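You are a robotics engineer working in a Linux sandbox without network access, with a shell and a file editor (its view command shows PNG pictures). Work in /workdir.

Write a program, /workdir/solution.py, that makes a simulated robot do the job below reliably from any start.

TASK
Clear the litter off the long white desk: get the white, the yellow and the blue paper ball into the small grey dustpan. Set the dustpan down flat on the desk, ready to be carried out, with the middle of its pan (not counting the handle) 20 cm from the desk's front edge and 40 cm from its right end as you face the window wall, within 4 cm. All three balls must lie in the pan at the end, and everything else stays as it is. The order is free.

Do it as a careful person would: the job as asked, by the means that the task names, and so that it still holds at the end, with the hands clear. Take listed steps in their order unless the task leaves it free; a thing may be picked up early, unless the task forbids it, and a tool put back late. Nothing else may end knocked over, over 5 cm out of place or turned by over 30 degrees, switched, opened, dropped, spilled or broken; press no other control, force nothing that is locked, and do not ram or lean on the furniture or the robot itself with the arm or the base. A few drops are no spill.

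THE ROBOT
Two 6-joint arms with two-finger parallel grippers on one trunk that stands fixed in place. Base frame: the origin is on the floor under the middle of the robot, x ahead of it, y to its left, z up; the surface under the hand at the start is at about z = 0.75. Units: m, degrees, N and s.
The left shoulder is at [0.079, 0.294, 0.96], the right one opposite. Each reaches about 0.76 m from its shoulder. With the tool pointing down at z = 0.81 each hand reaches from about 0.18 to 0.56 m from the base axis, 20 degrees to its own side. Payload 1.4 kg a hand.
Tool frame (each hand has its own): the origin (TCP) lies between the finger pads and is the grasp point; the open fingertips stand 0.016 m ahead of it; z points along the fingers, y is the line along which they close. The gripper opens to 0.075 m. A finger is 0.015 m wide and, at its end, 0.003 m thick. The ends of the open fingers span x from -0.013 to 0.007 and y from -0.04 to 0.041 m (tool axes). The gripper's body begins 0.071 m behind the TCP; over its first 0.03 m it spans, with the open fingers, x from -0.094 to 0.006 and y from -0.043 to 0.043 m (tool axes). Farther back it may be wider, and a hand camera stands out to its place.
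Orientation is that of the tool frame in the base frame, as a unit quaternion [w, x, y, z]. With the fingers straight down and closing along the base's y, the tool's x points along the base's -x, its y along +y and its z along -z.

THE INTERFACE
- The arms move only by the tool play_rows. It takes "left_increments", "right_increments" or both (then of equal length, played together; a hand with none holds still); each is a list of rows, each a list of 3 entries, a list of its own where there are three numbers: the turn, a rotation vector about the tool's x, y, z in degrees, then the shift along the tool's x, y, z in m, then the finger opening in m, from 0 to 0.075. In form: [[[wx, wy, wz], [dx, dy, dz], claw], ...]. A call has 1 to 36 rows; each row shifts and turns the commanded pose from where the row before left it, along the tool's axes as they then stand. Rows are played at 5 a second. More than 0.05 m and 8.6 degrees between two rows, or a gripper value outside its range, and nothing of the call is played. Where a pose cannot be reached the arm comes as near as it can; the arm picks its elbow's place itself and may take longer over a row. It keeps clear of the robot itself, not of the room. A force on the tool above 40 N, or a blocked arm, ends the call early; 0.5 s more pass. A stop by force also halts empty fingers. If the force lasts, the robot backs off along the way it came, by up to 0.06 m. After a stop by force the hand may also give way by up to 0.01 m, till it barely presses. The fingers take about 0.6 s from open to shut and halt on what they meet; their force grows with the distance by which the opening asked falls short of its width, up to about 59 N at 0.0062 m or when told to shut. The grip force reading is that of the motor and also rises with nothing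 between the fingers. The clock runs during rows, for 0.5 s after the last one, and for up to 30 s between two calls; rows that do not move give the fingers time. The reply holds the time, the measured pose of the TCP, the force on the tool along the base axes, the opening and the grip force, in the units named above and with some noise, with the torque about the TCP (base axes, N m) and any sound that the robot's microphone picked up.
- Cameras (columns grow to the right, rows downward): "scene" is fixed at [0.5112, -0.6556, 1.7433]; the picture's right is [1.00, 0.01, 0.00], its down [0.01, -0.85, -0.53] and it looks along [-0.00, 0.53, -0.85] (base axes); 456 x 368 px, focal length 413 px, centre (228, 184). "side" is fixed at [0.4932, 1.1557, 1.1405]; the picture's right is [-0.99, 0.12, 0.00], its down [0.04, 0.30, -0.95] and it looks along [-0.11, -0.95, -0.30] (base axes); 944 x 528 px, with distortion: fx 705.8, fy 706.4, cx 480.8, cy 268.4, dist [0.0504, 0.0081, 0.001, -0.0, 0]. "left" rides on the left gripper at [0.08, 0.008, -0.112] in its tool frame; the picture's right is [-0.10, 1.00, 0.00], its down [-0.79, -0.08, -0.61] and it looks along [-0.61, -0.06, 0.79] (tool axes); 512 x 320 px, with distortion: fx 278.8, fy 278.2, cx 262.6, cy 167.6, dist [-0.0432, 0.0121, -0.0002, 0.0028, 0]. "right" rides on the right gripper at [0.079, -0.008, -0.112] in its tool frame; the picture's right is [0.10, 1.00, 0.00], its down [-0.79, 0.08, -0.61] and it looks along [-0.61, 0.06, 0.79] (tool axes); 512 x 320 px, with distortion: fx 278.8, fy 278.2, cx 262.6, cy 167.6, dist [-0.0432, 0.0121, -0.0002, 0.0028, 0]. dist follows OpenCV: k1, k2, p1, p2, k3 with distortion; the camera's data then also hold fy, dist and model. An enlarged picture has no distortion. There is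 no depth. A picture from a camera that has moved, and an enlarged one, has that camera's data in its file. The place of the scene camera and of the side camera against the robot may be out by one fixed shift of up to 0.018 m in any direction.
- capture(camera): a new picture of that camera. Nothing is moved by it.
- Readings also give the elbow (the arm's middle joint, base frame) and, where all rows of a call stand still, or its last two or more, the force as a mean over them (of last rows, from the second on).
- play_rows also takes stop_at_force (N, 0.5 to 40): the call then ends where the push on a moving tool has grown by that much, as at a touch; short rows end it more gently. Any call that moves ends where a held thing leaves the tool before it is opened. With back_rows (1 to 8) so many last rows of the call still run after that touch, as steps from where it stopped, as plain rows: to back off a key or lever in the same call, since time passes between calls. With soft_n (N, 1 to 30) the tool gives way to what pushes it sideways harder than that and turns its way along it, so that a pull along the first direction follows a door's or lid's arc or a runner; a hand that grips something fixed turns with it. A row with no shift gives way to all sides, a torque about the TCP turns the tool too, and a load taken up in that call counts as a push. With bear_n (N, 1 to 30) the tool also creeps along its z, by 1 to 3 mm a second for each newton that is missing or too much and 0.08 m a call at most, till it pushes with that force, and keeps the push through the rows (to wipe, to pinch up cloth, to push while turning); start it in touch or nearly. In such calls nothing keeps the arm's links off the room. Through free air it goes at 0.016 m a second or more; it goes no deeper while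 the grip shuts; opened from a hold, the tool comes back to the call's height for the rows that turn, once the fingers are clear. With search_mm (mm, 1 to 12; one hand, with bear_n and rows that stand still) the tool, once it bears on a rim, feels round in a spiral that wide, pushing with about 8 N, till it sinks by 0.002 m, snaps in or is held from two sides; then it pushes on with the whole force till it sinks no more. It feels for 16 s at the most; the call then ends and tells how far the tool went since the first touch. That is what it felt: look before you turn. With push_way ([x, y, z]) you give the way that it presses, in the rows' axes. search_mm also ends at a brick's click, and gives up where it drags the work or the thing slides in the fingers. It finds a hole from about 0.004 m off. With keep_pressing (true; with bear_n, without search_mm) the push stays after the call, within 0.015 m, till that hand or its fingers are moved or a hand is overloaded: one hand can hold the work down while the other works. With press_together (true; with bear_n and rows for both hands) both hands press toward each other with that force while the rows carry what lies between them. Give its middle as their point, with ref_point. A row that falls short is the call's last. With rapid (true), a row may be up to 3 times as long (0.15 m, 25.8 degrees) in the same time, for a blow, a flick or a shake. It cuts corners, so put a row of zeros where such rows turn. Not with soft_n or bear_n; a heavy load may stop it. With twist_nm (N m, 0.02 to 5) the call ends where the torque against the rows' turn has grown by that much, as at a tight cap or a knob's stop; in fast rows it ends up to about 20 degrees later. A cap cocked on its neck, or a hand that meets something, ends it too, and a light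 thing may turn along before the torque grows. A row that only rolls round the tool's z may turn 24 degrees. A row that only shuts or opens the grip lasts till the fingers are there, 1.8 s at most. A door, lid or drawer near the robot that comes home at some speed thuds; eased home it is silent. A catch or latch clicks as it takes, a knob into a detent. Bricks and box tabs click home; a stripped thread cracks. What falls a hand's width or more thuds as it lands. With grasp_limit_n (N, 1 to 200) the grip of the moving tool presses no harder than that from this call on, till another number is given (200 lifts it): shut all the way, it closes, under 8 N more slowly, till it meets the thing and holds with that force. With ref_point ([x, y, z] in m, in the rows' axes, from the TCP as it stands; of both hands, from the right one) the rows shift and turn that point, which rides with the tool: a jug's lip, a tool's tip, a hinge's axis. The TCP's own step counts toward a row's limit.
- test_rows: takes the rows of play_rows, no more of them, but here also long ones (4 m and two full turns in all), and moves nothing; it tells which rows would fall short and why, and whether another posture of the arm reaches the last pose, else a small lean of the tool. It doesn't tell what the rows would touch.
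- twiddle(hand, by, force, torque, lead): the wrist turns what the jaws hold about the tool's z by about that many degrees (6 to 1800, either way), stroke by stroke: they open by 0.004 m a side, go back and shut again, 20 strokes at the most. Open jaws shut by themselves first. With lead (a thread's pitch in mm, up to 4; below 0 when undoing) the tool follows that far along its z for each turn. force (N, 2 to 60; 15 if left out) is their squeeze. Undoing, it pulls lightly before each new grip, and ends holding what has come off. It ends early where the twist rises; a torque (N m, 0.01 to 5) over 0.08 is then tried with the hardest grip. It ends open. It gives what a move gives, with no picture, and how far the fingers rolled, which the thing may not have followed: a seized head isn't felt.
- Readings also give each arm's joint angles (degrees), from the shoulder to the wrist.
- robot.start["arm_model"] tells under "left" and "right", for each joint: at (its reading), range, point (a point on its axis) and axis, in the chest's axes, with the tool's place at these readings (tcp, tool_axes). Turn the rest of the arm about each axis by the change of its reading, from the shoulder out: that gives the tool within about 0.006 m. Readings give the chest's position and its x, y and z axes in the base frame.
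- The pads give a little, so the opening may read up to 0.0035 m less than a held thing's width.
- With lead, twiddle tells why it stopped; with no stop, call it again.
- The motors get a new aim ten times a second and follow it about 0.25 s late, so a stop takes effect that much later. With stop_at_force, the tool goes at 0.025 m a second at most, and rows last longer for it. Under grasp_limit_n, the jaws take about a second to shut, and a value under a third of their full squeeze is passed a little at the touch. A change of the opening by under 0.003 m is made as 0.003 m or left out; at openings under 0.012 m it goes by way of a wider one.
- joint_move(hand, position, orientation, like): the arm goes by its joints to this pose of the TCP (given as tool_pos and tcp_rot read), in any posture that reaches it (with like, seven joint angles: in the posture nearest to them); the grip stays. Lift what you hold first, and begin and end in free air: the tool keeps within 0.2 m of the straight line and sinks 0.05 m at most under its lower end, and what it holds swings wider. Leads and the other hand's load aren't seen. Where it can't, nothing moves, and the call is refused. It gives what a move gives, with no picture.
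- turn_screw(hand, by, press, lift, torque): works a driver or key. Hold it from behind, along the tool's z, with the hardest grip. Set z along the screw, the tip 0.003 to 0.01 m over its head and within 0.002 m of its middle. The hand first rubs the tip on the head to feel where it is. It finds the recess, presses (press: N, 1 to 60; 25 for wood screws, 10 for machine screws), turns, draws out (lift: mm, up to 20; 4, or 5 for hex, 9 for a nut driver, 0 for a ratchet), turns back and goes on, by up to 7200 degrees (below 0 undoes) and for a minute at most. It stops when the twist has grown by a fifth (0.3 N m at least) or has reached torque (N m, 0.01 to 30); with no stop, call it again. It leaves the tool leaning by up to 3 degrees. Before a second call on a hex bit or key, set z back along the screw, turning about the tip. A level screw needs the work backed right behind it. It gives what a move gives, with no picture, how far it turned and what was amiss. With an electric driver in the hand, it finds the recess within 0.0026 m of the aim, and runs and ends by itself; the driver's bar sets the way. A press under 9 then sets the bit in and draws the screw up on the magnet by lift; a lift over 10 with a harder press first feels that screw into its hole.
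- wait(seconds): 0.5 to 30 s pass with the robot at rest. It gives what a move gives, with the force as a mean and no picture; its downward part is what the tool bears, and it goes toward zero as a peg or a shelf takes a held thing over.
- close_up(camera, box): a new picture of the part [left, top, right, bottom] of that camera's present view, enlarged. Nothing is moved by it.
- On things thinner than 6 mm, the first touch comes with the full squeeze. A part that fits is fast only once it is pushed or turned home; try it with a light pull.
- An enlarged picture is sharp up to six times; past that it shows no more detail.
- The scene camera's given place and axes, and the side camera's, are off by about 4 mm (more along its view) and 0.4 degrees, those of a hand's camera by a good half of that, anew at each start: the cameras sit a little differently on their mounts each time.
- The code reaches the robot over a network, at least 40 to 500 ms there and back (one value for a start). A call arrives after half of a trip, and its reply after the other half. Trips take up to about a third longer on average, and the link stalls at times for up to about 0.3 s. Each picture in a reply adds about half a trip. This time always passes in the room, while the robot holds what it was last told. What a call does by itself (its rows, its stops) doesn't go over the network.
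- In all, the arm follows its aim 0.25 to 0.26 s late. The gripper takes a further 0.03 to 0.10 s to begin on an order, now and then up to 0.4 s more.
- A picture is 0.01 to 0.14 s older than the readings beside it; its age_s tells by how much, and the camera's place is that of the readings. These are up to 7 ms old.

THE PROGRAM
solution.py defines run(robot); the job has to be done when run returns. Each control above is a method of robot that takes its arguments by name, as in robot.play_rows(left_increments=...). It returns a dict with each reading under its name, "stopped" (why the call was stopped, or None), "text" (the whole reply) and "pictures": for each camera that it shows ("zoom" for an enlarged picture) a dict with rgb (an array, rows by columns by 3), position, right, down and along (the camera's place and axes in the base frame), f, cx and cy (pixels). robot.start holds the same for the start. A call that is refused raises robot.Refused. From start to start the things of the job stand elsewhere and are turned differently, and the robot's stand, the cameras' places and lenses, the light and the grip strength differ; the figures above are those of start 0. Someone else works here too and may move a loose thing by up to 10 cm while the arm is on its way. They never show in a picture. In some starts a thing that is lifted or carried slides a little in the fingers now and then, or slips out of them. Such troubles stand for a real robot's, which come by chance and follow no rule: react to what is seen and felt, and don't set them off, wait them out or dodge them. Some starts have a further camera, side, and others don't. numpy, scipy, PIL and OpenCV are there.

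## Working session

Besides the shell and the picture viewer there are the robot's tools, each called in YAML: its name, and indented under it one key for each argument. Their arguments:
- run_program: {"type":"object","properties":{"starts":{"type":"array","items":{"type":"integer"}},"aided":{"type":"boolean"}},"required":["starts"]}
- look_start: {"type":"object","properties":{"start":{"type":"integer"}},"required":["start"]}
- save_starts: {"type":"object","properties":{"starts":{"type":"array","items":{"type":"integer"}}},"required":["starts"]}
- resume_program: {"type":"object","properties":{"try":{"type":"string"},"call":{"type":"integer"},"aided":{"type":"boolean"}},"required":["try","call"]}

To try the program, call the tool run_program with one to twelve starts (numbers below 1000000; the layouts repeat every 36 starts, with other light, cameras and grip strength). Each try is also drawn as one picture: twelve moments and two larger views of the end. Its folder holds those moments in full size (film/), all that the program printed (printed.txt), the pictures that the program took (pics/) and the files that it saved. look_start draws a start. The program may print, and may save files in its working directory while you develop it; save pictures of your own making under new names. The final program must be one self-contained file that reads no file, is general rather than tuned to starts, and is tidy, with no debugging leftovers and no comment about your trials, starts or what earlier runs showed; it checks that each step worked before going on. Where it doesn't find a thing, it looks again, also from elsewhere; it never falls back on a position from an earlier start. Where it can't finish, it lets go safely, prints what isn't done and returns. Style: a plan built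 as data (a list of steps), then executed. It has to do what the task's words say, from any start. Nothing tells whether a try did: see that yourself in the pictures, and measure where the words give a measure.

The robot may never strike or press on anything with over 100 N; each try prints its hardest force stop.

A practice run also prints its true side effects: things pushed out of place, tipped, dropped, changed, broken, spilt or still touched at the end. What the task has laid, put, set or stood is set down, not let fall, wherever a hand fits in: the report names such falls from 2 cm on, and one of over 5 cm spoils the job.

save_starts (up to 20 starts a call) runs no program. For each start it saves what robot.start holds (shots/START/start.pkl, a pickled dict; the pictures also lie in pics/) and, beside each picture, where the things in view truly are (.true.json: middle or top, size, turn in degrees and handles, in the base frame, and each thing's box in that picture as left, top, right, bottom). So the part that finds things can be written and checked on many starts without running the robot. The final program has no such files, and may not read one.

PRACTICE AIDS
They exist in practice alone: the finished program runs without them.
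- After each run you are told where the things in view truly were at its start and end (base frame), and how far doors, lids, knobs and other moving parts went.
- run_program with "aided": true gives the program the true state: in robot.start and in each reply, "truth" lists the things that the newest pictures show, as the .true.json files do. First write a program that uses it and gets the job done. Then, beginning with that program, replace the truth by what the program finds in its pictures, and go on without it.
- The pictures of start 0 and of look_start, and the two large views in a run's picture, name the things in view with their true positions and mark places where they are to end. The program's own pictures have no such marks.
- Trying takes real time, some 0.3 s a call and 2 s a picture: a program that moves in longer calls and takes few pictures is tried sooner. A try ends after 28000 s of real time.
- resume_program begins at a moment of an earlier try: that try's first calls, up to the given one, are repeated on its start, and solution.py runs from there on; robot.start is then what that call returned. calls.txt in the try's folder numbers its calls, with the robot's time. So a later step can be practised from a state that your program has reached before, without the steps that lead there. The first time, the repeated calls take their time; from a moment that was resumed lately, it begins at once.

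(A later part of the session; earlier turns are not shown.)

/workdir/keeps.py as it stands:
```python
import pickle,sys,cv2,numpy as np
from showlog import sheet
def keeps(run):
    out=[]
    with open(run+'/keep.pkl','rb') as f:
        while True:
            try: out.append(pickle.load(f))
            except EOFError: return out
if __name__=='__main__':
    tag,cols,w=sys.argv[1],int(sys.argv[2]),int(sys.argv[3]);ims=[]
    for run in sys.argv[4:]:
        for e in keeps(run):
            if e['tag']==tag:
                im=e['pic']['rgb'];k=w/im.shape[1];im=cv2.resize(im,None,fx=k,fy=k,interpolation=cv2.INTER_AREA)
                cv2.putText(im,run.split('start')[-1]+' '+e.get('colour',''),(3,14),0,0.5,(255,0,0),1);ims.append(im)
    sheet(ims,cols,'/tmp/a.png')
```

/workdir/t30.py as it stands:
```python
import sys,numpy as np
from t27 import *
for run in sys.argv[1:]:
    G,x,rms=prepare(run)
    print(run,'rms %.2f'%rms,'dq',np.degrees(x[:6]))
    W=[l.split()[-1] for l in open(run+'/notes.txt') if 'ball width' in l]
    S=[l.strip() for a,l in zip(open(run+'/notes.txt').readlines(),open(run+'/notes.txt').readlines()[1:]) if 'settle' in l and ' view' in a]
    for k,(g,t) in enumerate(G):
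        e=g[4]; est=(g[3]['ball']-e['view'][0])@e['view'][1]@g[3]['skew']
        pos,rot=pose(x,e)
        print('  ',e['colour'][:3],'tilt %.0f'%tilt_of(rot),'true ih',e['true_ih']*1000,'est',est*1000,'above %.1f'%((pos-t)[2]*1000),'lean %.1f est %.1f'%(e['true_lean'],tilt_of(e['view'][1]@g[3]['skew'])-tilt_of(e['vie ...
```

run_program:
  starts: [120,121,122,123,124,125,126,127,128,129,130,131]

```text
start 120: the program ran to its end; ended at 203 s after 135 calls; force stops 0; side effects: none; picture: runs/020_start120/film.png
truly, at the start (base frame, m): white paper ball middle [0.565, 0.268, 0.766], turned 83.0 degrees; dustpan top [0.56, -0.132, 0.755], turned -6.0 degrees; yellow paper ball middle [0.599, 0.073, 0.766], turned -150.0 degrees; blue paper ball middle [0.687, 0.172, 0.766], turned 6.0 degrees; small dustpan middle [0.522, -0.128, 0.782], turned -6.0 degrees; long desk top top [0.57, 0.03, 0.75], turned -90.0 degrees; yellow dust cloth middle [0.565, 0.415, 0.751], its own corners [[0.461, 0.504, 0.751], [0.474, 0.317, 0.751], [0.66, 0.335, 0.758], [0.649, 0.519, 0.751]], 96% lying open; spray cleaner trigger middle [0.696, 0.377, 0.975], turned to -0.0 degrees (shut 0.0, open 20.0)
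truly, at the end (base frame, m): white paper ball middle [0.474, -0.159, 0.77], turned 37.0 degrees; dustpan top [0.412, -0.184, 0.755], turned 90.0 degrees; yellow paper ball middle [0.407, -0.19, 0.77], turned 178.0 degrees; blue paper ball middle [0.351, -0.147, 0.77], turned -45.0 degrees; small dustpan middle [0.412, -0.222, 0.782], turned 90.0 degrees; long desk top top [0.57, 0.03, 0.75], turned -90.0 degrees; yellow dust cloth middle [0.565, 0.415, 0.751], its own corners [[0.461, 0.504, 0.751], [0.474, 0.317, 0.751], [0.66, 0.335, 0.758], [0.649, 0.519, 0.751]], 96% lying open
truly, parts that move: spray cleaner trigger turns from 0 (shut) to 20 (open) degrees: -0 at the start, -0 to -0 on the way, -0 at the end; desk lamp switch slides from 0 (shut) to 2 (open) mm: -0 at the start, -0 to -0 on the way, -0 at the end; desk fan speed dial turns from 0 (shut) to 120 (open) degrees: 0 at the start, 0 to 0 on the way, 0 at the end; desk fan vanes turns from 0 (shut) to 180 (open) degrees: 0 at the start, 0 to 0 on the way, 0 at the end
Done.

start 121: the program ran to its end; ended at 159 s after 106 calls; force stops 0; side effects: none; picture: runs/020_start121/film.png
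truly, at the start (base frame, m): white paper ball middle [0.395, 0.118, 0.766], turned 49.0 degrees; dustpan top [0.61, -0.192, 0.755], turned 90.0 degrees; yellow paper ball middle [0.472, 0.031, 0.766], turned -100.0 degrees; blue paper ball middle [0.53, 0.06, 0.766], turned 178.0 degrees; small dustpan middle [0.61, -0.23, 0.782], turned 90.0 degrees; long desk top top [0.57, -0.02, 0.75], turned -90.0 degrees
truly, at the end (base frame, m): white paper ball middle [0.449, -0.215, 0.77], turned 4.0 degrees; dustpan top [0.389, -0.216, 0.755], turned 90.0 degrees; yellow paper ball middle [0.39, -0.236, 0.766], turned -92.0 degrees; blue paper ball middle [0.336, -0.209, 0.77], turned 136.0 degrees; small dustpan middle [0.389, -0.254, 0.782], turned 90.0 degrees; long desk top top [0.57, -0.02, 0.75], turned -90.0 degrees; yellow dust cloth middle [0.565, 0.365, 0.751], its own corners [[0.461, 0.454, 0.751], [0.474, 0.267, 0.751], [0.66, 0.285, 0.758], [0.649, 0.469, 0.751]], 96% lying open
truly, parts that move: desk fan speed dial turns from 0 (shut) to 120 (open) degrees: 0 at the start, 0 to 0 on the way, 0 at the end; desk fan vanes turns from 0 (shut) to 180 (open) degrees: 0 at the start, 0 to 0 on the way, 0 at the end; spray cleaner trigger turns from 0 (shut) to 20 (open) degrees: -0 at the start, -0 to -0 on the way, -0 at the end
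Done.

start 122: the program ran to its end; ended at 312 s after 192 calls; force stops 0; side effects: none; picture: runs/020_start122/film.png
truly, at the start (base frame, m): white paper ball middle [0.517, 0.233, 0.766], turned -109.0 degrees; dustpan top [0.61, -0.092, 0.755], turned 90.0 degrees; yellow paper ball middle [0.6, 0.138, 0.766], turned -118.0 degrees; blue paper ball middle [0.625, 0.2, 0.766], turned -95.0 degrees; small dustpan middle [0.61, -0.13, 0.782], turned 90.0 degrees; long desk top top [0.57, 0.08, 0.75], turned -90.0 degrees; yellow dust cloth middle [0.565, 0.465, 0.751], its own corners [[0.461, 0.554, 0.751], [0.474, 0.367, 0.751], [0.66, 0.385, 0.758], [0.649, 0.569, 0.751]], 96% lying open
truly, at the end (base frame, m): white paper ball middle [0.443, -0.116, 0.769], turned 154.0 degrees; dustpan top [0.4, -0.104, 0.755], turned 91.0 degrees; yellow paper ball middle [0.379, -0.127, 0.769], turned -157.0 degrees; blue paper ball middle [0.33, -0.107, 0.77], turned -138.0 degrees; small dustpan middle [0.4, -0.142, 0.782], turned 91.0 degrees; long desk top top [0.57, 0.08, 0.75], turned -90.0 degrees; yellow dust cloth middle [0.565, 0.465, 0.751], its own corners [[0.461, 0.554, 0.751], [0.474, 0.367, 0.751], [0.66, 0.385, 0.758], [0.649, 0.569, 0.751]], 96% lying open
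truly, parts that move: desk fan speed dial turns from 0 (shut) to 120 (open) degrees: 0 at the start, 0 to 0 on the way, 0 at the end; desk fan vanes turns from 0 (shut) to 180 (open) degrees: 0 at the start, 0 to 0 on the way, 0 at the end; desk lamp switch slides from 0 (shut) to 2 (open) mm: -0 at the start, -0 to -0 on the way, -0 at the end; spray cleaner trigger turns from 0 (shut) to 20 (open) degrees: -0 at the start, -0 to -0 on the way, -0 at the end
Setback: the fingers missed the white ball
Setback: the fingers missed the white ball
Setback: the fingers missed the white ball
Setback: the fingers missed the white ball
Done.

start 123: the program ran to its end; ended at 180 s after 107 calls; force stops 0; side effects: none; picture: runs/020_start123/film.png
truly, at the start (base frame, m): white paper ball middle [0.557, 0.073, 0.766], turned 162.0 degrees; dustpan top [0.543, -0.215, 0.755], turned 2.0 degrees; yellow paper ball middle [0.626, -0.005, 0.766], turned 68.0 degrees; blue paper ball middle [0.667, 0.058, 0.766], turned -88.0 degrees; small dustpan middle [0.505, -0.217, 0.782], turned 2.0 degrees; long desk top top [0.62, -0.02, 0.75], turned -90.0 degrees; yellow dust cloth middle [0.615, 0.365, 0.751], its own corners [[0.511, 0.454, 0.751], [0.524, 0.267, 0.751], [0.71, 0.285, 0.758], [0.699, 0.469, 0.751]], 96% lying open
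truly, at the end (base frame, m): white paper ball middle [0.489, -0.212, 0.77], turned 145.0 degrees; dustpan top [0.44, -0.214, 0.755], turned 90.0 degrees; yellow paper ball middle [0.437, -0.237, 0.769], turned 39.0 degrees; blue paper ball middle [0.379, -0.206, 0.77], turned -122.0 degrees; small dustpan middle [0.44, -0.252, 0.782], turned 90.0 degrees; long desk top top [0.62, -0.02, 0.75], turned -90.0 degrees
truly, parts that move: desk fan speed dial turns from 0 (shut) to 120 (open) degrees: 0 at the start, 0 to 0 on the way, 0 at the end; desk fan vanes turns from 0 (shut) to 180 (open) degrees: 0 at the start, 0 to 0 on the way, 0 at the end; spray cleaner trigger turns from 0 (shut) to 20 (open) degrees: -0 at the start, -0 to -0 on the way, -0 at the end; desk lamp switch slides from 0 (shut) to 2 (open) mm: -0 at the start, -0 to -0 on the way, -0 at the end
Done.

start 124: the program ran to its end; ended at 195 s after 118 calls; force stops 0; side effects: none; picture: runs/020_start124/film.png
truly, at the start (base frame, m): white paper ball middle [0.482, 0.246, 0.766], turned -95.0 degrees; dustpan top [0.519, -0.075, 0.755], turned 0.0 degrees; yellow paper ball middle [0.575, 0.156, 0.766], turned -4.0 degrees; blue paper ball middle [0.665, 0.215, 0.766], turned -148.0 degrees; small dustpan middle [0.481, -0.075, 0.782], turned 0.0 degrees; long desk top top [0.57, 0.08, 0.75], turned -90.0 degrees; yellow dust cloth middle [0.565, 0.465, 0.751], its own corners [[0.461, 0.554, 0.751], [0.474, 0.367, 0.751], [0.66, 0.385, 0.758], [0.649, 0.569, 0.751]], 96% lying open
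truly, at the end (base frame, m): white paper ball middle [0.441, -0.106, 0.77], turned -134.0 degrees; dustpan top [0.387, -0.108, 0.755], turned 91.0 degrees; yellow paper ball middle [0.381, -0.115, 0.77], turned -42.0 degrees; blue paper ball middle [0.331, -0.091, 0.77], turned 166.0 degrees; small dustpan middle [0.388, -0.146, 0.782], turned 91.0 degrees; long desk top top [0.57, 0.08, 0.75], turned -90.0 degrees; yellow dust cloth middle [0.565, 0.465, 0.751], its own corners [[0.461, 0.554, 0.751], [0.474, 0.367, 0.751], [0.66, 0.385, 0.758], [0.649, 0.569, 0.751]], 96% lying open
truly, parts that move: desk fan speed dial turns from 0 (shut) to 120 (open) degrees: 0 at the start, 0 to 0 on the way, 0 at the end; desk fan vanes turns from 0 (shut) to 180 (open) degrees: 0 at the start, 0 to 0 on the way, 0 at the end; spray cleaner trigger turns from 0 (shut) to 20 (open) degrees: -0 at the start, -0 to -0 on the way, -0 at the end; desk lamp switch slides from 0 (shut) to 2 (open) mm: -0 at the start, -0 to -0 on the way, -0 at the end
Setback: the dustpan's handle is not where it was
Done.

start 125: the program ran to its end; ended at 178 s after 127 calls; force stops 0; side effects: none; picture: runs/020_start125/film.png
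truly, at the start (base frame, m): white paper ball middle [0.493, 0.162, 0.766], turned -39.0 degrees; dustpan top [0.61, -0.142, 0.755], turned 90.0 degrees; yellow paper ball middle [0.564, 0.047, 0.766], turned -16.0 degrees; blue paper ball middle [0.618, 0.094, 0.766], turned -94.0 degrees; small dustpan middle [0.61, -0.18, 0.782], turned 90.0 degrees; long desk top top [0.57, 0.03, 0.75], turned -90.0 degrees; yellow dust cloth middle [0.565, 0.415, 0.751], its own corners [[0.461, 0.504, 0.751], [0.474, 0.317, 0.751], [0.66, 0.335, 0.758], [0.649, 0.519, 0.751]], 96% lying open; spray cleaner trigger middle [0.696, 0.377, 0.975], turned to -0.0 degrees (shut 0.0, open 20.0)
truly, at the end (base frame, m): white paper ball middle [0.457, -0.166, 0.769], turned -70.0 degrees; dustpan top [0.402, -0.155, 0.755], turned 88.0 degrees; yellow paper ball middle [0.391, -0.177, 0.769], turned -38.0 degrees; blue paper ball middle [0.338, -0.148, 0.768], turned 108.0 degrees; small dustpan middle [0.401, -0.193, 0.782], turned 88.0 degrees; long desk top top [0.57, 0.03, 0.75], turned -90.0 degrees; yellow dust cloth middle [0.565, 0.415, 0.751], its own corners [[0.461, 0.504, 0.751], [0.474, 0.317, 0.751], [0.66, 0.335, 0.758], [0.649, 0.519, 0.751]], 96% lying open
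truly, parts that move: spray cleaner trigger turns from 0 (shut) to 20 (open) degrees: -0 at the start, -0 to -0 on the way, -0 at the end; desk fan speed dial turns from 0 (shut) to 120 (open) degrees: 0 at the start, 0 to 0 on the way, 0 at the end; desk fan vanes turns from 0 (shut) to 180 (open) degrees: 0 at the start, 0 to 0 on the way, 0 at the end; desk lamp switch slides from 0 (shut) to 2 (open) mm: -0 at the start, -0 to -0 on the way, -0 at the end
Setback: the fingers missed the blue ball
Done.

start 126: the program ran to its end; ended at 176 s after 108 calls; force stops 0; side effects: none; picture: runs/020_start126/film.png
truly, at the start (base frame, m): white paper ball middle [0.453, 0.131, 0.766], turned -119.0 degrees; dustpan top [0.547, -0.213, 0.755], turned -1.0 degrees; yellow paper ball middle [0.61, 0.047, 0.766], turned 127.0 degrees; blue paper ball middle [0.482, 0.205, 0.766], turned 101.0 degrees; small dustpan middle [0.509, -0.212, 0.782], turned -1.0 degrees; long desk top top [0.57, 0.03, 0.75], turned -90.0 degrees; yellow dust cloth middle [0.565, 0.415, 0.751], its own corners [[0.461, 0.504, 0.751], [0.474, 0.317, 0.751], [0.66, 0.335, 0.758], [0.649, 0.519, 0.751]], 96% lying open; spray cleaner trigger middle [0.696, 0.377, 0.975], turned to -0.0 degrees (shut 0.0, open 20.0)
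truly, at the end (base frame, m): white paper ball middle [0.454, -0.137, 0.77], turned -140.0 degrees; dustpan top [0.402, -0.142, 0.755], turned 89.0 degrees; yellow paper ball middle [0.343, -0.108, 0.77], turned 95.0 degrees; blue paper ball middle [0.393, -0.149, 0.77], turned 62.0 degrees; small dustpan middle [0.401, -0.18, 0.782], turned 89.0 degrees; long desk top top [0.57, 0.03, 0.75], turned -90.0 degrees; yellow dust cloth middle [0.565, 0.415, 0.751], its own corners [[0.461, 0.504, 0.751], [0.474, 0.317, 0.751], [0.66, 0.335, 0.758], [0.649, 0.519, 0.751]], 96% lying open
truly, parts that move: spray cleaner trigger turns from 0 (shut) to 20 (open) degrees: -0 at the start, -0 to -0 on the way, -0 at the end; desk fan speed dial turns from 0 (shut) to 120 (open) degrees: 0 at the start, 0 to 0 on the way, 0 at the end; desk fan vanes turns from 0 (shut) to 180 (open) degrees: 0 at the start, 0 to 0 on the way, 0 at the end; blue chest top drawer slides from 0 (shut) to 280 (open) mm: 0 at the start, 0 to 0 on the way, 0 at the end; desk lamp switch slides from 0 (shut) to 2 (open) mm: -0 at the start, -0 to -0 on the way, -0 at the end
Done.

start 127: the program ran to its end; ended at 186 s after 124 calls; force stops 0; side effects: none; picture: runs/020_start127/film.png
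truly, at the start (base frame, m): white paper ball middle [0.482, 0.153, 0.766], turned 20.0 degrees; dustpan top [0.521, -0.181, 0.755], turned 6.0 degrees; yellow paper ball middle [0.545, 0.025, 0.766], turned -130.0 degrees; blue paper ball middle [0.676, 0.096, 0.766], turned -17.0 degrees; small dustpan middle [0.483, -0.185, 0.782], turned 6.0 degrees; long desk top top [0.57, -0.02, 0.75], turned -90.0 degrees; yellow dust cloth middle [0.565, 0.365, 0.751], its own corners [[0.461, 0.454, 0.751], [0.474, 0.267, 0.751], [0.66, 0.285, 0.758], [0.649, 0.469, 0.751]], 96% lying open; spray cleaner trigger middle [0.696, 0.327, 0.975], turned to -0.0 degrees (shut 0.0, open 20.0)
truly, at the end (base frame, m): white paper ball middle [0.456, -0.198, 0.77], turned -52.0 degrees; dustpan top [0.396, -0.209, 0.755], turned 90.0 degrees; yellow paper ball middle [0.4, -0.219, 0.77], turned -158.0 degrees; blue paper ball middle [0.342, -0.194, 0.77], turned -61.0 degrees; small dustpan middle [0.396, -0.247, 0.782], turned 90.0 degrees; long desk top top [0.57, -0.02, 0.75], turned -90.0 degrees; yellow dust cloth middle [0.565, 0.365, 0.751], its own corners [[0.461, 0.454, 0.751], [0.474, 0.267, 0.751], [0.66, 0.285, 0.758], [0.649, 0.469, 0.751]], 96% lying open
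truly, parts that move: spray cleaner trigger turns from 0 (shut) to 20 (open) degrees: -0 at the start, -0 to -0 on the way, -0 at the end; desk fan speed dial turns from 0 (shut) to 120 (open) degrees: 0 at the start, 0 to 0 on the way, 0 at the end; desk fan vanes turns from 0 (shut) to 180 (open) degrees: 0 at the start, 0 to 0 on the way, 0 at the end; desk lamp switch slides from 0 (shut) to 2 (open) mm: -0 at the start, -0 to -0 on the way, -0 at the end
Done.

start 128: the program ran to its end; ended at 163 s after 106 calls; force stops 0; side effects: none; picture: runs/020_start128/film.png
truly, at the start (base frame, m): white paper ball middle [0.474, 0.104, 0.766], turned -49.0 degrees; dustpan top [0.52, -0.208, 0.755], turned 79.0 degrees; yellow paper ball middle [0.566, 0.017, 0.766], turned 70.0 degrees; blue paper ball middle [0.551, 0.196, 0.766], turned -162.0 degrees; small dustpan middle [0.513, -0.245, 0.782], turned 79.0 degrees; long desk top top [0.57, 0.03, 0.75], turned -90.0 degrees; yellow dust cloth middle [0.565, 0.415, 0.751], its own corners [[0.461, 0.504, 0.751], [0.474, 0.317, 0.751], [0.66, 0.335, 0.758], [0.649, 0.519, 0.751]], 96% lying open; spray cleaner trigger middle [0.696, 0.377, 0.975], turned to -0.0 degrees (shut 0.0, open 20.0)
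truly, at the end (base frame, m): white paper ball middle [0.462, -0.153, 0.77], turned -72.0 degrees; dustpan top [0.404, -0.156, 0.755], turned 90.0 degrees; yellow paper ball middle [0.349, -0.139, 0.77], turned 42.0 degrees; blue paper ball middle [0.404, -0.171, 0.769], turned 153.0 degrees; small dustpan middle [0.404, -0.194, 0.782], turned 90.0 degrees; long desk top top [0.57, 0.03, 0.75], turned -90.0 degrees; yellow dust cloth middle [0.565, 0.415, 0.751], its own corners [[0.461, 0.504, 0.751], [0.474, 0.317, 0.751], [0.66, 0.335, 0.758], [0.649, 0.519, 0.751]], 96% lying open
truly, parts that move: spray cleaner trigger turns from 0 (shut) to 20 (open) degrees: -0 at the start, -0 to -0 on the way, -0 at the end; desk fan speed dial turns from 0 (shut) to 120 (open) degrees: 0 at the start, 0 to 0 on the way, 0 at the end; desk fan vanes turns from 0 (shut) to 180 (open) degrees: 0 at the start, 0 to 0 on the way, 0 at the end; desk lamp switch slides from 0 (shut) to 2 (open) mm: -0 at the start, -0 to -0 on the way, -0 at the end
Done.

start 129: the program ran to its end; ended at 217 s after 146 calls; force stops 0; side effects: none; picture: runs/020_start129/film.png
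truly, at the start (base frame, m): white paper ball middle [0.526, 0.213, 0.766], turned -150.0 degrees; dustpan top [0.66, -0.092, 0.755], turned 90.0 degrees; yellow paper ball middle [0.672, 0.117, 0.766], turned -75.0 degrees; blue paper ball middle [0.664, 0.194, 0.766], turned 48.0 degrees; small dustpan middle [0.66, -0.13, 0.782], turned 90.0 degrees; long desk top top [0.62, 0.08, 0.75], turned -90.0 degrees; yellow dust cloth middle [0.615, 0.465, 0.751], its own corners [[0.511, 0.554, 0.751], [0.524, 0.367, 0.751], [0.71, 0.385, 0.758], [0.699, 0.569, 0.751]], 96% lying open
truly, at the end (base frame, m): white paper ball middle [0.504, -0.108, 0.77], turned 161.0 degrees; dustpan top [0.455, -0.106, 0.755], turned 89.0 degrees; yellow paper ball middle [0.387, -0.09, 0.77], turned 177.0 degrees; blue paper ball middle [0.45, -0.123, 0.769], turned 10.0 degrees; small dustpan middle [0.454, -0.144, 0.782], turned 89.0 degrees; long desk top top [0.62, 0.08, 0.75], turned -90.0 degrees; yellow dust cloth middle [0.615, 0.465, 0.751], its own corners [[0.511, 0.554, 0.751], [0.524, 0.367, 0.751], [0.71, 0.385, 0.758], [0.699, 0.569, 0.751]], 96% lying open
truly, parts that move: desk fan speed dial turns from 0 (shut) to 120 (open) degrees: 0 at the start, 0 to 0 on the way, 0 at the end; desk fan vanes turns from 0 (shut) to 180 (open) degrees: 0 at the start, 0 to 0 on the way, 0 at the end; desk lamp switch slides from 0 (shut) to 2 (open) mm: -0 at the start, -0 to -0 on the way, -0 at the end; spray cleaner trigger turns from 0 (shut) to 20 (open) degrees: -0 at the start, -0 to -0 on the way, -0 at the end
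Setback: the fingers missed the yellow ball
Done.

start 130: the program ran to its end; ended at 203 s after 137 calls; force stops 0; side effects: none; picture: runs/020_start130/film.png
truly, at the start (base frame, m): white paper ball middle [0.529, 0.234, 0.766], turned 69.0 degrees; dustpan top [0.61, -0.142, 0.755], turned 90.0 degrees; yellow paper ball middle [0.624, 0.103, 0.766], turned 46.0 degrees; blue paper ball middle [0.556, 0.131, 0.766], turned 105.0 degrees; small dustpan middle [0.61, -0.18, 0.782], turned 90.0 degrees; long desk top top [0.57, 0.03, 0.75], turned -90.0 degrees; yellow dust cloth middle [0.565, 0.415, 0.751], its own corners [[0.461, 0.504, 0.751], [0.474, 0.317, 0.751], [0.66, 0.335, 0.758], [0.649, 0.519, 0.751]], 96% lying open; spray cleaner trigger middle [0.696, 0.377, 0.975], turned to -0.0 degrees (shut 0.0, open 20.0)
truly, at the end (base frame, m): white paper ball middle [0.449, -0.157, 0.767], turned -123.0 degrees; dustpan top [0.4, -0.166, 0.755], turned 91.0 degrees; yellow paper ball middle [0.341, -0.147, 0.77], turned 20.0 degrees; blue paper ball middle [0.391, -0.171, 0.77], turned 70.0 degrees; small dustpan middle [0.401, -0.203, 0.782], turned 91.0 degrees; long desk top top [0.57, 0.03, 0.75], turned -90.0 degrees; yellow dust cloth middle [0.565, 0.415, 0.751], its own corners [[0.461, 0.504, 0.751], [0.474, 0.317, 0.751], [0.66, 0.335, 0.758], [0.649, 0.519, 0.751]], 96% lying open
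truly, parts that move: spray cleaner trigger turns from 0 (shut) to 20 (open) degrees: -0 at the start, -0 to -0 on the way, -0 at the end; desk fan speed dial turns from 0 (shut) to 120 (open) degrees: 0 at the start, 0 to 0 on the way, 0 at the end; desk fan vanes turns from 0 (shut) to 180 (open) degrees: 0 at the start, 0 to 0 on the way, 0 at the end; desk lamp switch slides from 0 (shut) to 2 (open) mm: -0 at the start, -0 to -0 on the way, -0 at the end
Setback: stopped in row 11 (left hand): the held thing left the tool; the commanded pose is now the measured one
Done.

start 131: the program ran to its end; ended at 163 s after 109 calls; force stops 0; side effects: none; picture: runs/020_start131/film.png
truly, at the start (base frame, m): white paper ball middle [0.493, 0.223, 0.766], turned 130.0 degrees; dustpan top [0.535, -0.183, 0.755], turned -10.0 degrees; yellow paper ball middle [0.577, 0.098, 0.766], turned 83.0 degrees; blue paper ball middle [0.646, 0.113, 0.766], turned -174.0 degrees; small dustpan middle [0.498, -0.176, 0.782], turned -10.0 degrees; long desk top top [0.57, 0.03, 0.75], turned -90.0 degrees; yellow dust cloth middle [0.565, 0.415, 0.751], its own corners [[0.461, 0.504, 0.751], [0.474, 0.317, 0.751], [0.66, 0.335, 0.758], [0.649, 0.519, 0.751]], 96% lying open; spray cleaner trigger middle [0.696, 0.377, 0.975], turned to -0.0 degrees (shut 0.0, open 20.0)
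truly, at the end (base frame, m): white paper ball middle [0.475, -0.144, 0.771], turned 99.0 degrees; dustpan top [0.402, -0.144, 0.755], turned 88.0 degrees; yellow paper ball middle [0.406, -0.149, 0.77], turned 52.0 degrees; blue paper ball middle [0.351, -0.11, 0.77], turned 140.0 degrees; small dustpan middle [0.4, -0.182, 0.782], turned 88.0 degrees; long desk top top [0.57, 0.03, 0.75], turned -90.0 degrees; yellow dust cloth middle [0.565, 0.415, 0.751], its own corners [[0.461, 0.504, 0.751], [0.474, 0.317, 0.751], [0.66, 0.335, 0.758], [0.649, 0.519, 0.751]], 96% lying open
truly, parts that move: spray cleaner trigger turns from 0 (shut) to 20 (open) degrees: -0 at the start, -0 to -0 on the way, -0 at the end; desk fan speed dial turns from 0 (shut) to 120 (open) degrees: 0 at the start, 0 to 0 on the way, 0 at the end; desk lamp switch slides from 0 (shut) to 2 (open) mm: -0 at the start, -0 to -0 on the way, -0 at the end; desk fan vanes turns from 0 (shut) to 180 (open) degrees: 0 at the start, 0 to 0 on the way, 0 at the end
Done.
```

```bash
cd /workdir && grep -v "  view\|   settle" runs/020_start120/notes.txt | cut -c1-120 | head -50; echo; grep -v "corner" runs/020_start122/notes.txt | cut -c1-130 | sed -n 14,85p
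```

```text
corner [ 200 -900  750] [ 0.013 -0.16 ] [0.62 0.  ]
hand corner [ 192 -566  750] [ 0.003 -0.003] [0.24 0.36]
hand corner [ 188 -564  750] [ 0.013 -0.003] [0.08 0.2 ]
pan 0.77 [ 569 -136  750] -6.5
 seek white 0.69 [575 260 766] True
 seek white 0.69 [575 260 766] True
 seek yellow 0.98 [614  69 766] True
 seek blue 0.91 [703 169 766] True
pan off [170  29   0]
== set the dustpan at its place
 handle 0.69 [-5  9  0] 1.0 tilt 0
 handle 0.65 [-5 10  0] 0.0 tilt 0
 handle width 22 [-1  0 41]
   down [ 7  1 -7] 42
corner [ 194 -900  750] [ 0.013 -0.16 ] [0.62 0.  ]
pan 0.85 [ 416 -176  750] 89.5
pan off [12  1  0]
== put the white ball into the dustpan
 seek white 0.68 [569 270 766] True
 seek white 0.68 [569 270 766] True
 seek white 0.69 [595 244 766] False
 seek white 0.69 [595 244 766] False
 seek white 0.69 [595 244 766] False
 seek white 0.69 [595 244 766] False
 seek white 0.69 [595 244 766] False
 seek white 0.69 [595 244 766] False
 ball width 37
 pan at gate 0.85 [ 0 -1  0] [1 1 2] offset [0 0 2]
   down [  4  -6 -12] 42
corner [ 194 -900  750] [ 0.013 -0.16 ] [0.62 0.  ]
pan 0.86 [ 416 -176  750] 89.5
  in pan white 0.80 [ 27 -62  20]
pan off [12  1  0]
== put the yellow ball into the dustpan
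 seek yellow 0.98 [609  79 766] True
 ball width 33
 pan at gate 0.85 [ 1 -1  0] [ 1  2 -6] offset [ -8 -13   6]
   down [  1  -2 -24] 36
corner [ 194 -900  750] [ 0.013 -0.16 ] [0.62 0.  ]
pan 0.85 [ 417 -176  750] 89.5
  in pan white 0.79 [ 28 -62  20]
  in pan yellow 0.76 [-2  1 20]
pan off [14  1  0]
== put the blue ball into the dustpan
 seek blue 0.93 [699 178 766] True
 ball width 25
 pan at gate 0.84 [ 0 -1  0] [ 0  2 -1] offset [-8 -8  6]
   down [  2  -5 -18] 42
corner [ 194 -900  750] [ 0.013 -0.16 ] [0.63 0.  ]
pan 0.86 [ 417 -176  750] 89.5

   down [ 2  1 -9] 37
pan 0.95 [401 -86 750] 90.5
pan off [1 6 0]
== put the white ball into the dustpan
 seek white 0.98 [518 261 766] True
  view 0.89 [492 242 765] lean 0.9 miss 0.2 tilt 14 lag [ 0  0 -1] in hand [ 11 -24 164]
  view 0.93 [497 241 772] lean 3.1 miss 0.1 tilt 14 lag [ 0 -2  5] in hand [ 6 77 92]
  view 0.92 [494 240 772] lean 2.4 miss 0.1 tilt 14 lag [2 0 3] in hand [ 8 -1 91]
  view 0.94 [496 241 770] lean 2.9 miss 0.4 tilt 15 lag [2 0 6] in hand [ 7  1 61]
   settle [ 0 -1  1] [-2  0 -6] [44. 91. 30.]
  view 0.76 [498 241 769] lean 3.0 miss 0.5 tilt 14 lag [ 2 -1  7] in hand [-3  1  6]
 ball width 0
PRINT Setback: the fingers missed the white ball
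pan 0.95 [400 -86 750] 90.5
pan off [-1  6  0]
== put the white ball into the dustpan
 seek white 0.92 [528 264 766] True
  view 0.84 [502 246 765] lean 0.8 miss 0.1 tilt 14 lag [ 1  1 -1] in hand [ 12 -24 164]
  view 0.94 [507 245 773] lean 3.3 miss 0.1 tilt 14 lag [ 0 -2  4] in hand [ 6 77 89]
  view 0.92 [507 246 771] lean 2.7 miss 0.2 tilt 14 lag [ 2 -2  3] in hand [ 7  2 93]
  view 0.93 [507 246 771] lean 2.9 miss 0.5 tilt 14 lag [ 2 -2  6] in hand [ 8  1 58]
   settle [0 0 0] [-2  2 -6] [46. 87. 32.]
  view 0.82 [508 247 770] lean 3.0 miss 0.5 tilt 14 lag [ 2 -1  6] in hand [-3  0  4]
 ball width 0
PRINT Setback: the fingers missed the white ball
pan 0.95 [400 -86 750] 90.5
pan off [-1  6  0]
== put the white ball into the dustpan
 seek white 0.92 [540 271 766] True
  view 0.92 [515 252 765] lean 0.8 miss 0.1 tilt 13 lag [-1  2 -2] in hand [  8 -25 163]
  view 0.93 [520 251 772] lean 3.2 miss 0.1 tilt 14 lag [ 0 -2  4] in hand [ 5 78 90]
  view 0.90 [520 252 770] lean 2.7 miss 0.2 tilt 14 lag [ 1 -1  3] in hand [ 6  1 93]
  view 0.92 [520 252 770] lean 2.9 miss 0.3 tilt 15 lag [ 2 -1  7] in hand [ 8  0 60]
   settle [1 0 0] [-2  1 -7] [49. 83. 34.]
  view 0.79 [520 253 771] lean 3.0 miss 0.5 tilt 15 lag [ 2 -1  7] in hand [-2  1  3]
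 ball width 0
PRINT Setback: the fingers missed the white ball
pan 0.95 [401 -86 750] 90.5
pan off [1 6 0]
== put the white ball into the dustpan
 seek white 0.92 [551 277 766] True
  view 0.92 [526 256 765] lean 0.8 miss 0.2 tilt 14 lag [ 0  0 -1] in hand [  9 -24 164]
  view 0.92 [532 256 773] lean 3.2 miss 0.1 tilt 14 lag [ 0 -2  5] in hand [ 6 77 91]
  view 0.86 [536 257 769] lean 3.6 miss 0.3 tilt 14 lag [ 1 -1  3] in hand [ 3  1 96]
  view 0.92 [534 256 770] lean 3.3 miss 0.3 tilt 14 lag [-2 -1  4] in hand [ 5  0 57]
   settle [ 4 -1  3] [ 2  1 -4] [52. 76. 38.]
  view 0.83 [534 258 771] lean 3.5 miss 0.7 tilt 14 lag [ 2 -2  7] in hand [2 2 4]
 ball width 1
PRINT Setback: the fingers missed the white ball
pan 0.95 [401 -86 750] 90.5
pan off [1 6 0]
== put the white ball into the dustpan
 seek white 0.93 [575 281 766] True
  view 0.83 [550 260 764] lean 0.8 miss 0.2 tilt 15 lag [-1  1 -1] in hand [  7 -25 163]
  view 0.90 [556 257 771] lean 3.0 miss 0.1 tilt 16 lag [ 0 -2  4] in hand [ 3 76 92]
  view 0.88 [563 262 765] lean 3.4 miss 0.5 tilt 16 lag [ 1 -1  2] in hand [  0   1 100]
  view 0.90 [571 258 763] lean 5.4 miss 1.4 tilt 14 lag [-3 -1  3] in hand [-2 -2 62]
   settle [-1  1  1] [ 3  1 -3] [62. 59. 46.]
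  view 0.77 [569 254 766] lean 5.6 miss 2.1 tilt 14 lag [-3  1  4] in hand [-3 -5  2]
 ball width 27
 pan at gate 0.71 [0 2 0] [-1 -1 -4] offset [ -4 -23  -3]
   settle [-1  1 -1] [ 0 -2 -5] [57. 63. 34.]
   down [  3  -4 -25] 21
pan 0.95 [400 -86 750] 90.5
  in pan white 0.95 [-13 -48  20]
pan off [-1  6  0]
== put the yellow ball into the dustpan
 seek yellow 0.99 [605 159 766] True
  view 0.92 [573 152 763] lean 1.2 miss 0.2 tilt 29 lag [2 0 7] in hand [ 23 -17 163]
  view 0.98 [575 148 764] lean 1.9 miss 0.1 tilt 28 lag [-5 -1  1] in hand [ 3 78 95]
  view 0.92 [586 151 759] lean 2.6 miss 0.5 tilt 28 lag [-1 -1  2] in hand [  0   0 106]
  view 0.98 [599 144 757] lean 5.7 miss 1.0 tilt 24 lag [-4  0  4] in hand [-6 -3 67]
```

run_program:
  starts: [122,125,129,116]
  aided: true

```text
start 122: the program ran to its end; ended at 269 s after 161 calls; force stops 0; side effects: none; picture: runs/021_start122/film.png
truly, at the start (base frame, m): white paper ball middle [0.517, 0.233, 0.766], turned -109.0 degrees; dustpan top [0.61, -0.092, 0.755], turned 90.0 degrees; yellow paper ball middle [0.6, 0.138, 0.766], turned -118.0 degrees; blue paper ball middle [0.625, 0.2, 0.766], turned -95.0 degrees; small dustpan middle [0.61, -0.13, 0.782], turned 90.0 degrees; long desk top top [0.57, 0.08, 0.75], turned -90.0 degrees; yellow dust cloth middle [0.565, 0.465, 0.751], its own corners [[0.461, 0.554, 0.751], [0.474, 0.367, 0.751], [0.66, 0.385, 0.758], [0.649, 0.569, 0.751]], 96% lying open
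truly, at the end (base frame, m): white paper ball middle [0.454, -0.139, 0.769], turned -49.0 degrees; dustpan top [0.396, -0.107, 0.755], turned 93.0 degrees; yellow paper ball middle [0.439, -0.106, 0.77], turned -149.0 degrees; blue paper ball middle [0.379, -0.136, 0.769], turned -135.0 degrees; small dustpan middle [0.398, -0.145, 0.782], turned 93.0 degrees; long desk top top [0.57, 0.08, 0.75], turned -90.0 degrees; yellow dust cloth middle [0.565, 0.465, 0.751], its own corners [[0.461, 0.554, 0.751], [0.474, 0.367, 0.751], [0.66, 0.385, 0.758], [0.649, 0.569, 0.751]], 96% lying open
truly, parts that move: desk fan speed dial turns from 0 (shut) to 120 (open) degrees: 0 at the start, 0 to 0 on the way, 0 at the end; desk fan vanes turns from 0 (shut) to 180 (open) degrees: 0 at the start, 0 to 0 on the way, 0 at the end; desk lamp switch slides from 0 (shut) to 2 (open) mm: -0 at the start, -0 to -0 on the way, -0 at the end; spray cleaner trigger turns from 0 (shut) to 20 (open) degrees: -0 at the start, -0 to -0 on the way, -0 at the end
Setback: the dustpan's handle is not where it was
Setback: the fingers missed the white ball
Setback: the fingers missed the white ball
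Done.

start 125: the program ran to its end; ended at 152 s after 107 calls; force stops 0; side effects: none; picture: runs/021_start125/film.png
truly, at the start (base frame, m): white paper ball middle [0.493, 0.162, 0.766], turned -39.0 degrees; dustpan top [0.61, -0.142, 0.755], turned 90.0 degrees; yellow paper ball middle [0.564, 0.047, 0.766], turned -16.0 degrees; blue paper ball middle [0.618, 0.094, 0.766], turned -94.0 degrees; small dustpan middle [0.61, -0.18, 0.782], turned 90.0 degrees; long desk top top [0.57, 0.03, 0.75], turned -90.0 degrees; yellow dust cloth middle [0.565, 0.415, 0.751], its own corners [[0.461, 0.504, 0.751], [0.474, 0.317, 0.751], [0.66, 0.335, 0.758], [0.649, 0.519, 0.751]], 96% lying open; spray cleaner trigger middle [0.696, 0.377, 0.975], turned to -0.0 degrees (shut 0.0, open 20.0)
truly, at the end (base frame, m): white paper ball middle [0.467, -0.176, 0.769], turned -33.0 degrees; dustpan top [0.4, -0.159, 0.755], turned 88.0 degrees; yellow paper ball middle [0.388, -0.175, 0.77], turned -36.0 degrees; blue paper ball middle [0.336, -0.146, 0.77], turned -130.0 degrees; small dustpan middle [0.399, -0.197, 0.782], turned 88.0 degrees; long desk top top [0.57, 0.03, 0.75], turned -90.0 degrees; yellow dust cloth middle [0.565, 0.415, 0.751], its own corners [[0.461, 0.504, 0.751], [0.474, 0.317, 0.751], [0.66, 0.335, 0.758], [0.649, 0.519, 0.751]], 96% lying open
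truly, parts that move: spray cleaner trigger turns from 0 (shut) to 20 (open) degrees: -0 at the start, -0 to -0 on the way, -0 at the end; desk fan speed dial turns from 0 (shut) to 120 (open) degrees: 0 at the start, 0 to 0 on the way, 0 at the end; desk fan vanes turns from 0 (shut) to 180 (open) degrees: 0 at the start, 0 to 0 on the way, 0 at the end; desk lamp switch slides from 0 (shut) to 2 (open) mm: -0 at the start, -0 to -0 on the way, -0 at the end
Done.

start 129: the program ran to its end; ended at 162 s after 109 calls; force stops 0; side effects: none; picture: runs/021_start129/film.png
truly, at the start (base frame, m): white paper ball middle [0.526, 0.213, 0.766], turned -150.0 degrees; dustpan top [0.66, -0.092, 0.755], turned 90.0 degrees; yellow paper ball middle [0.672, 0.117, 0.766], turned -75.0 degrees; blue paper ball middle [0.664, 0.194, 0.766], turned 48.0 degrees; small dustpan middle [0.66, -0.13, 0.782], turned 90.0 degrees; long desk top top [0.62, 0.08, 0.75], turned -90.0 degrees; yellow dust cloth middle [0.615, 0.465, 0.751], its own corners [[0.511, 0.554, 0.751], [0.524, 0.367, 0.751], [0.71, 0.385, 0.758], [0.699, 0.569, 0.751]], 96% lying open
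truly, at the end (base frame, m): white paper ball middle [0.512, -0.106, 0.77], turned 164.0 degrees; dustpan top [0.459, -0.105, 0.755], turned 89.0 degrees; yellow paper ball middle [0.401, -0.095, 0.77], turned -97.0 degrees; blue paper ball middle [0.451, -0.117, 0.769], turned 11.0 degrees; small dustpan middle [0.458, -0.143, 0.782], turned 89.0 degrees; long desk top top [0.62, 0.08, 0.75], turned -90.0 degrees; yellow dust cloth middle [0.615, 0.465, 0.751], its own corners [[0.511, 0.554, 0.751], [0.524, 0.367, 0.751], [0.71, 0.385, 0.758], [0.699, 0.569, 0.751]], 96% lying open
truly, parts that move: desk fan speed dial turns from 0 (shut) to 120 (open) degrees: 0 at the start, 0 to 0 on the way, 0 at the end; desk fan vanes turns from 0 (shut) to 180 (open) degrees: 0 at the start, 0 to 0 on the way, 0 at the end; desk lamp switch slides from 0 (shut) to 2 (open) mm: -0 at the start, -0 to -0 on the way, -0 at the end; spray cleaner trigger turns from 0 (shut) to 20 (open) degrees: -0 at the start, -0 to -0 on the way, -0 at the end
Done.

start 116: the program ran to its end; ended at 152 s after 108 calls; force stops 0; side effects: none; picture: runs/021_start116/film.png
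truly, at the start (base frame, m): white paper ball middle [0.493, 0.208, 0.766], turned 148.0 degrees; dustpan top [0.61, -0.092, 0.755], turned 90.0 degrees; yellow paper ball middle [0.596, 0.089, 0.766], turned -83.0 degrees; blue paper ball middle [0.528, 0.285, 0.766], turned 130.0 degrees; small dustpan middle [0.61, -0.13, 0.782], turned 90.0 degrees; long desk top top [0.57, 0.08, 0.75], turned -90.0 degrees; sponge middle [0.66, 0.31, 0.766]; yellow dust cloth middle [0.565, 0.465, 0.751], its own corners [[0.461, 0.554, 0.751], [0.474, 0.367, 0.751], [0.66, 0.385, 0.758], [0.649, 0.569, 0.751]], 96% lying open; spray cleaner trigger middle [0.696, 0.427, 0.975], turned to -0.0 degrees (shut 0.0, open 20.0)
truly, at the end (base frame, m): white paper ball middle [0.464, -0.095, 0.77], turned 150.0 degrees; dustpan top [0.406, -0.098, 0.755], turned 89.0 degrees; yellow paper ball middle [0.35, -0.061, 0.77], turned -111.0 degrees; blue paper ball middle [0.402, -0.088, 0.77], turned 83.0 degrees; small dustpan middle [0.405, -0.135, 0.782], turned 89.0 degrees; long desk top top [0.57, 0.08, 0.75], turned -90.0 degrees; yellow dust cloth middle [0.565, 0.465, 0.751], its own corners [[0.461, 0.554, 0.751], [0.474, 0.367, 0.751], [0.66, 0.385, 0.758], [0.649, 0.569, 0.751]], 96% lying open
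truly, parts that move: spray cleaner trigger turns from 0 (shut) to 20 (open) degrees: -0 at the start, -0 to -0 on the way, -0 at the end; desk fan speed dial turns from 0 (shut) to 120 (open) degrees: 0 at the start, 0 to 0 on the way, 0 at the end; desk fan vanes turns from 0 (shut) to 180 (open) degrees: 0 at the start, 0 to 0 on the way, 0 at the end; desk lamp switch slides from 0 (shut) to 2 (open) mm: -0 at the start, -0 to -0 on the way, -0 at the end
Done.
```

```bash
cd /workdir && cat t27.py; cp solution.py lib.py; python t30.py runs/021_* 2>&1 | cut -c1-200; grep -l "hand corner" runs/*/notes.txt | tail -20
```

```text
import pickle,sys,numpy as np,os
from lib import *
from dev import load
from keeps import keeps
from t25 import follow,groups
np.set_printoptions(precision=1,suppress=True,linewidth=170)
class R: pass
r=R(); r.start=load(0)[0]; ARM=Arm(r,'left')
def fk(q,arm=ARM):
    spin,shift=np.eye(3),np.zeros(3)
    for axis,pivot,angle in zip(arm.axes,arm.pivots,q-arm.rest):
        j=Rot.from_rotvec(axis*angle).as_matrix(); spin,shift=spin@j,shift+spin@(pivot-j@pivot)
    return spin@arm.rest_pos+shift,spin@arm.rest_rot
def jac(q,arm=ARM):
    spin,shift,P,A=np.eye(3),np.zeros(3),[],[]
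    for axis,pivot,angle in zip(arm.axes,arm.pivots,q-arm.rest):
        P.append(spin@pivot+shift);A.append(spin@axis)
        j=Rot.from_rotvec(axis*angle).as_matrix(); spin,shift=spin@j,shift+spin@(pivot-j@pivot)
    tool=spin@arm.rest_pos+shift
    return np.cross(A,tool-np.array(P)).T,np.array(A).T
def Q(e): return np.radians(np.array(e['joints'])[[0,1,3,4,5,6]])
SG={1:-1,2:1,3:1,4:0,5:0}
def pose(x,e):
    q=Q(e); p0,r0=fk(q); dq=x[:6].copy(); dq[0]+=np.radians(0.11)*SG[e['n']]
    p1,r1=fk(q+dq)
    return e['view'][0]+p1-p0+x[6:9],r1@r0.T@e['view'][1]
def prepare(run):
    if os.path.exists(run+'/prep.pkl'): return pickle.load(open(run+'/prep.pkl','rb'))
    truth=[]
    for e in keeps(run):
        if e['tag']=='view' and e['n']==1: truth.append(None)
        if e['tag']=='grasp':
            t=e['truth'].get(e['colour']+' paper ball'); truth[-1]=t and np.array(t['centre'])
    G=[]
    for g,t in zip(groups(run),truth):
        if t is None or len(g)<5 or g[0][0]['view'][2][1]<0: continue
        V=[View(*e['view']) for e,p in g]; P=[p for e,p in g]; B=g[3][0]['ball']
        C=[p.position+v.rot@v.ray*np.linalg.norm(B-p.position) for v,p in zip(V,P)]
        for i,(e,p) in enumerate(g):
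            e['reg']={Rr:V[i].ray if i==2 else follow(P[2],C[2],P[i],C[i],R=Rr/1000)[0]@V[i].rot for Rr in (14,16,18)}
        G.append(([e for e,p in g],t))
    def res(x):
        out=[]
        for g,b in G:
            for e in g:
                pos,rot=pose(x,e); _,_,eye,ray,_=e['view']
                out.append(np.cross(rot.T@(b-pos)-eye,ray)*(0.3 if e['n']==5 else 1))
        return np.concatenate(out+[x[:6]*0.02,x[6:9]*0.02])*1000
    b=least_squares(res,np.zeros(9),x_scale=0.01); x=b.x
    for g,t in G:
        for e in g:
            pos,rot=pose(x,e); e['true_ih']=rot.T@(t-pos); e['true_lean']=tilt_of(rot)-tilt_of(e['view'][1]); e['off']=pos-e['view'][0]
    out=(G,x,np.sqrt(b.cost/len(G)/5)); pickle.dump(out,open(run+'/prep.pkl','wb')); return out
if __name__=='__main__':
    for run in sys.argv[1:]:
        G,x,rms=prepare(run)
        errs=[]
        for q in (ARM.rest,np.radians([20,45,85,50,90,20]),np.radians([20,50,65,65,90,20]),np.radians([0,30,100,50,90,0])):
            errs.append((fk(q+x[:6])[0]-fk(q)[0]+x[6:9])*1000)
        print(run,'rms %.2f'%rms,'dq',np.degrees(x[:6]),'shift',x[6:9]*1000,'err at',*errs)
runs/021_start116 rms 1.06 dq [ 0.1  1.6 -1.4  3.8  0.4  2.3]
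   whi tilt 11 true ih [-2.4  3.2  9.3] est [ 0.4 -0.1  5.3] above 8.7 lean -4.0 est -2.9 settle [3 0 3] [ 0  1 -4] [45. 90. 30.] 33
   blu tilt 10 true ih [-0.5 -0.7  3.9] est [-2.3  1.   3.8] above 3.8 lean -4.0 est -2.3 settle [ 1 -1  1] [ 1  2 -4] [51. 79. 36.] 30
   yel tilt 30 true ih [ 1.1 -2.7  4. ] est [-1.5 -0.3  9.3] above 4.0 lean -4.0 est -2.2 settle [1 0 2] [ 2  0 -3] [59. 68. 19.] 35
runs/021_start122 rms 1.07 dq [-0.8  2.6 -1.  -5.6 -0.4  1.4]
   whi tilt 18 true ih [-12.2  -2.7  17.3] est [-2.2  0.5  3.4] above 12.6 lean 3.9 est 3.2 settle [ 1 -1  0] [-2  1 -6] [45. 90. 30.] 0
   whi tilt 19 true ih [-9.9 -2.1 17.7] est [ 0.2 -0.4  4.5] above 13.5 lean 3.9 est 3.1 settle [3 0 2] [-1  2 -5] [49. 82. 34.] 0
   whi tilt 18 true ih [-6.9  1.2  9.2] est [-3.1 -0.7  4.3] above 6.7 lean 3.9 est 4.8 settle [0 1 0] [ 2  0 -4] [55. 72. 39.] 26
   yel tilt 27 true ih [-4.3 -2.2  5.2] est [-4.6 -0.5  6.8] above 2.6 lean 3.9 est 5.7 settle [-2  1  0] [ 2  1 -3] [64. 58. 35.] 29
   blu tilt 30 true ih [-3.  -2.1  3.7] est [-1.9 -0.8  7. ] above 1.7 lean 3.9 est 5.7 settle [0 1 1] [ 2  1 -3] [65. 56. 33.] 29
runs/021_start125 rms 0.75 dq [ 1.6 -0.1  1.7 -4.   1.7  1.8]
   whi tilt 16 true ih [-4.6 -0.7  4.8] est [-3.5  0.1  5. ] above 3.3 lean 2.6 est 2.3 settle [-1  0  1] [ 1  1 -4] [46. 89. 31.] 34
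   yel tilt 26 true ih [-5.1  0.5 15.7] est [-0.8  0.5  6.7] above 11.8 lean 2.5 est 2.1 settle [ 1 -1  2] [ 5 -1 -2] [60. 62. 34.] 25
   blu tilt 36 true ih [ 0.7 -0.9  3.9] est [-2.3 -0.7  8.8] above 3.6 lean 2.5 est 3.0 settle [0 0 1] [ 3  0 -2] [63. 63. 21.] 29
runs/021_start129 rms 0.85 dq [-0.9  1.  -0.7 -1.4 -3.   3. ]
   whi tilt 16 true ih [-7.9 -1.1 14.7] est [-1.5 -0.9  3.9] above 12.0 lean 1.4 est 1.0 settle [1 1 1] [-1 -1 -5] [49. 82. 34.] 22
   blu tilt 41 true ih [-1.5 -3.3  9.4] est [-2.3 -1.4 11.9] above 5.8 lean 1.2 est 2.3 settle [-1  2  2] [ 0  1 -5] [63. 65. 12.] 28
   yel tilt 50 true ih [ 0.6 -2.8 11.1] est [-1.1 -1.4 13.3] above 7.4 lean 1.2 est 2.0 settle [1 2 2] [ 0  1 -5] [64. 68. -0.] 28
runs/011_start28/notes.txt
runs/016_start28/notes.txt
runs/016_start6/notes.txt
runs/017_start28/notes.txt
runs/017_start34/notes.txt
runs/019_start112/notes.txt
runs/020_start120/notes.txt
runs/020_start130/notes.txt
```

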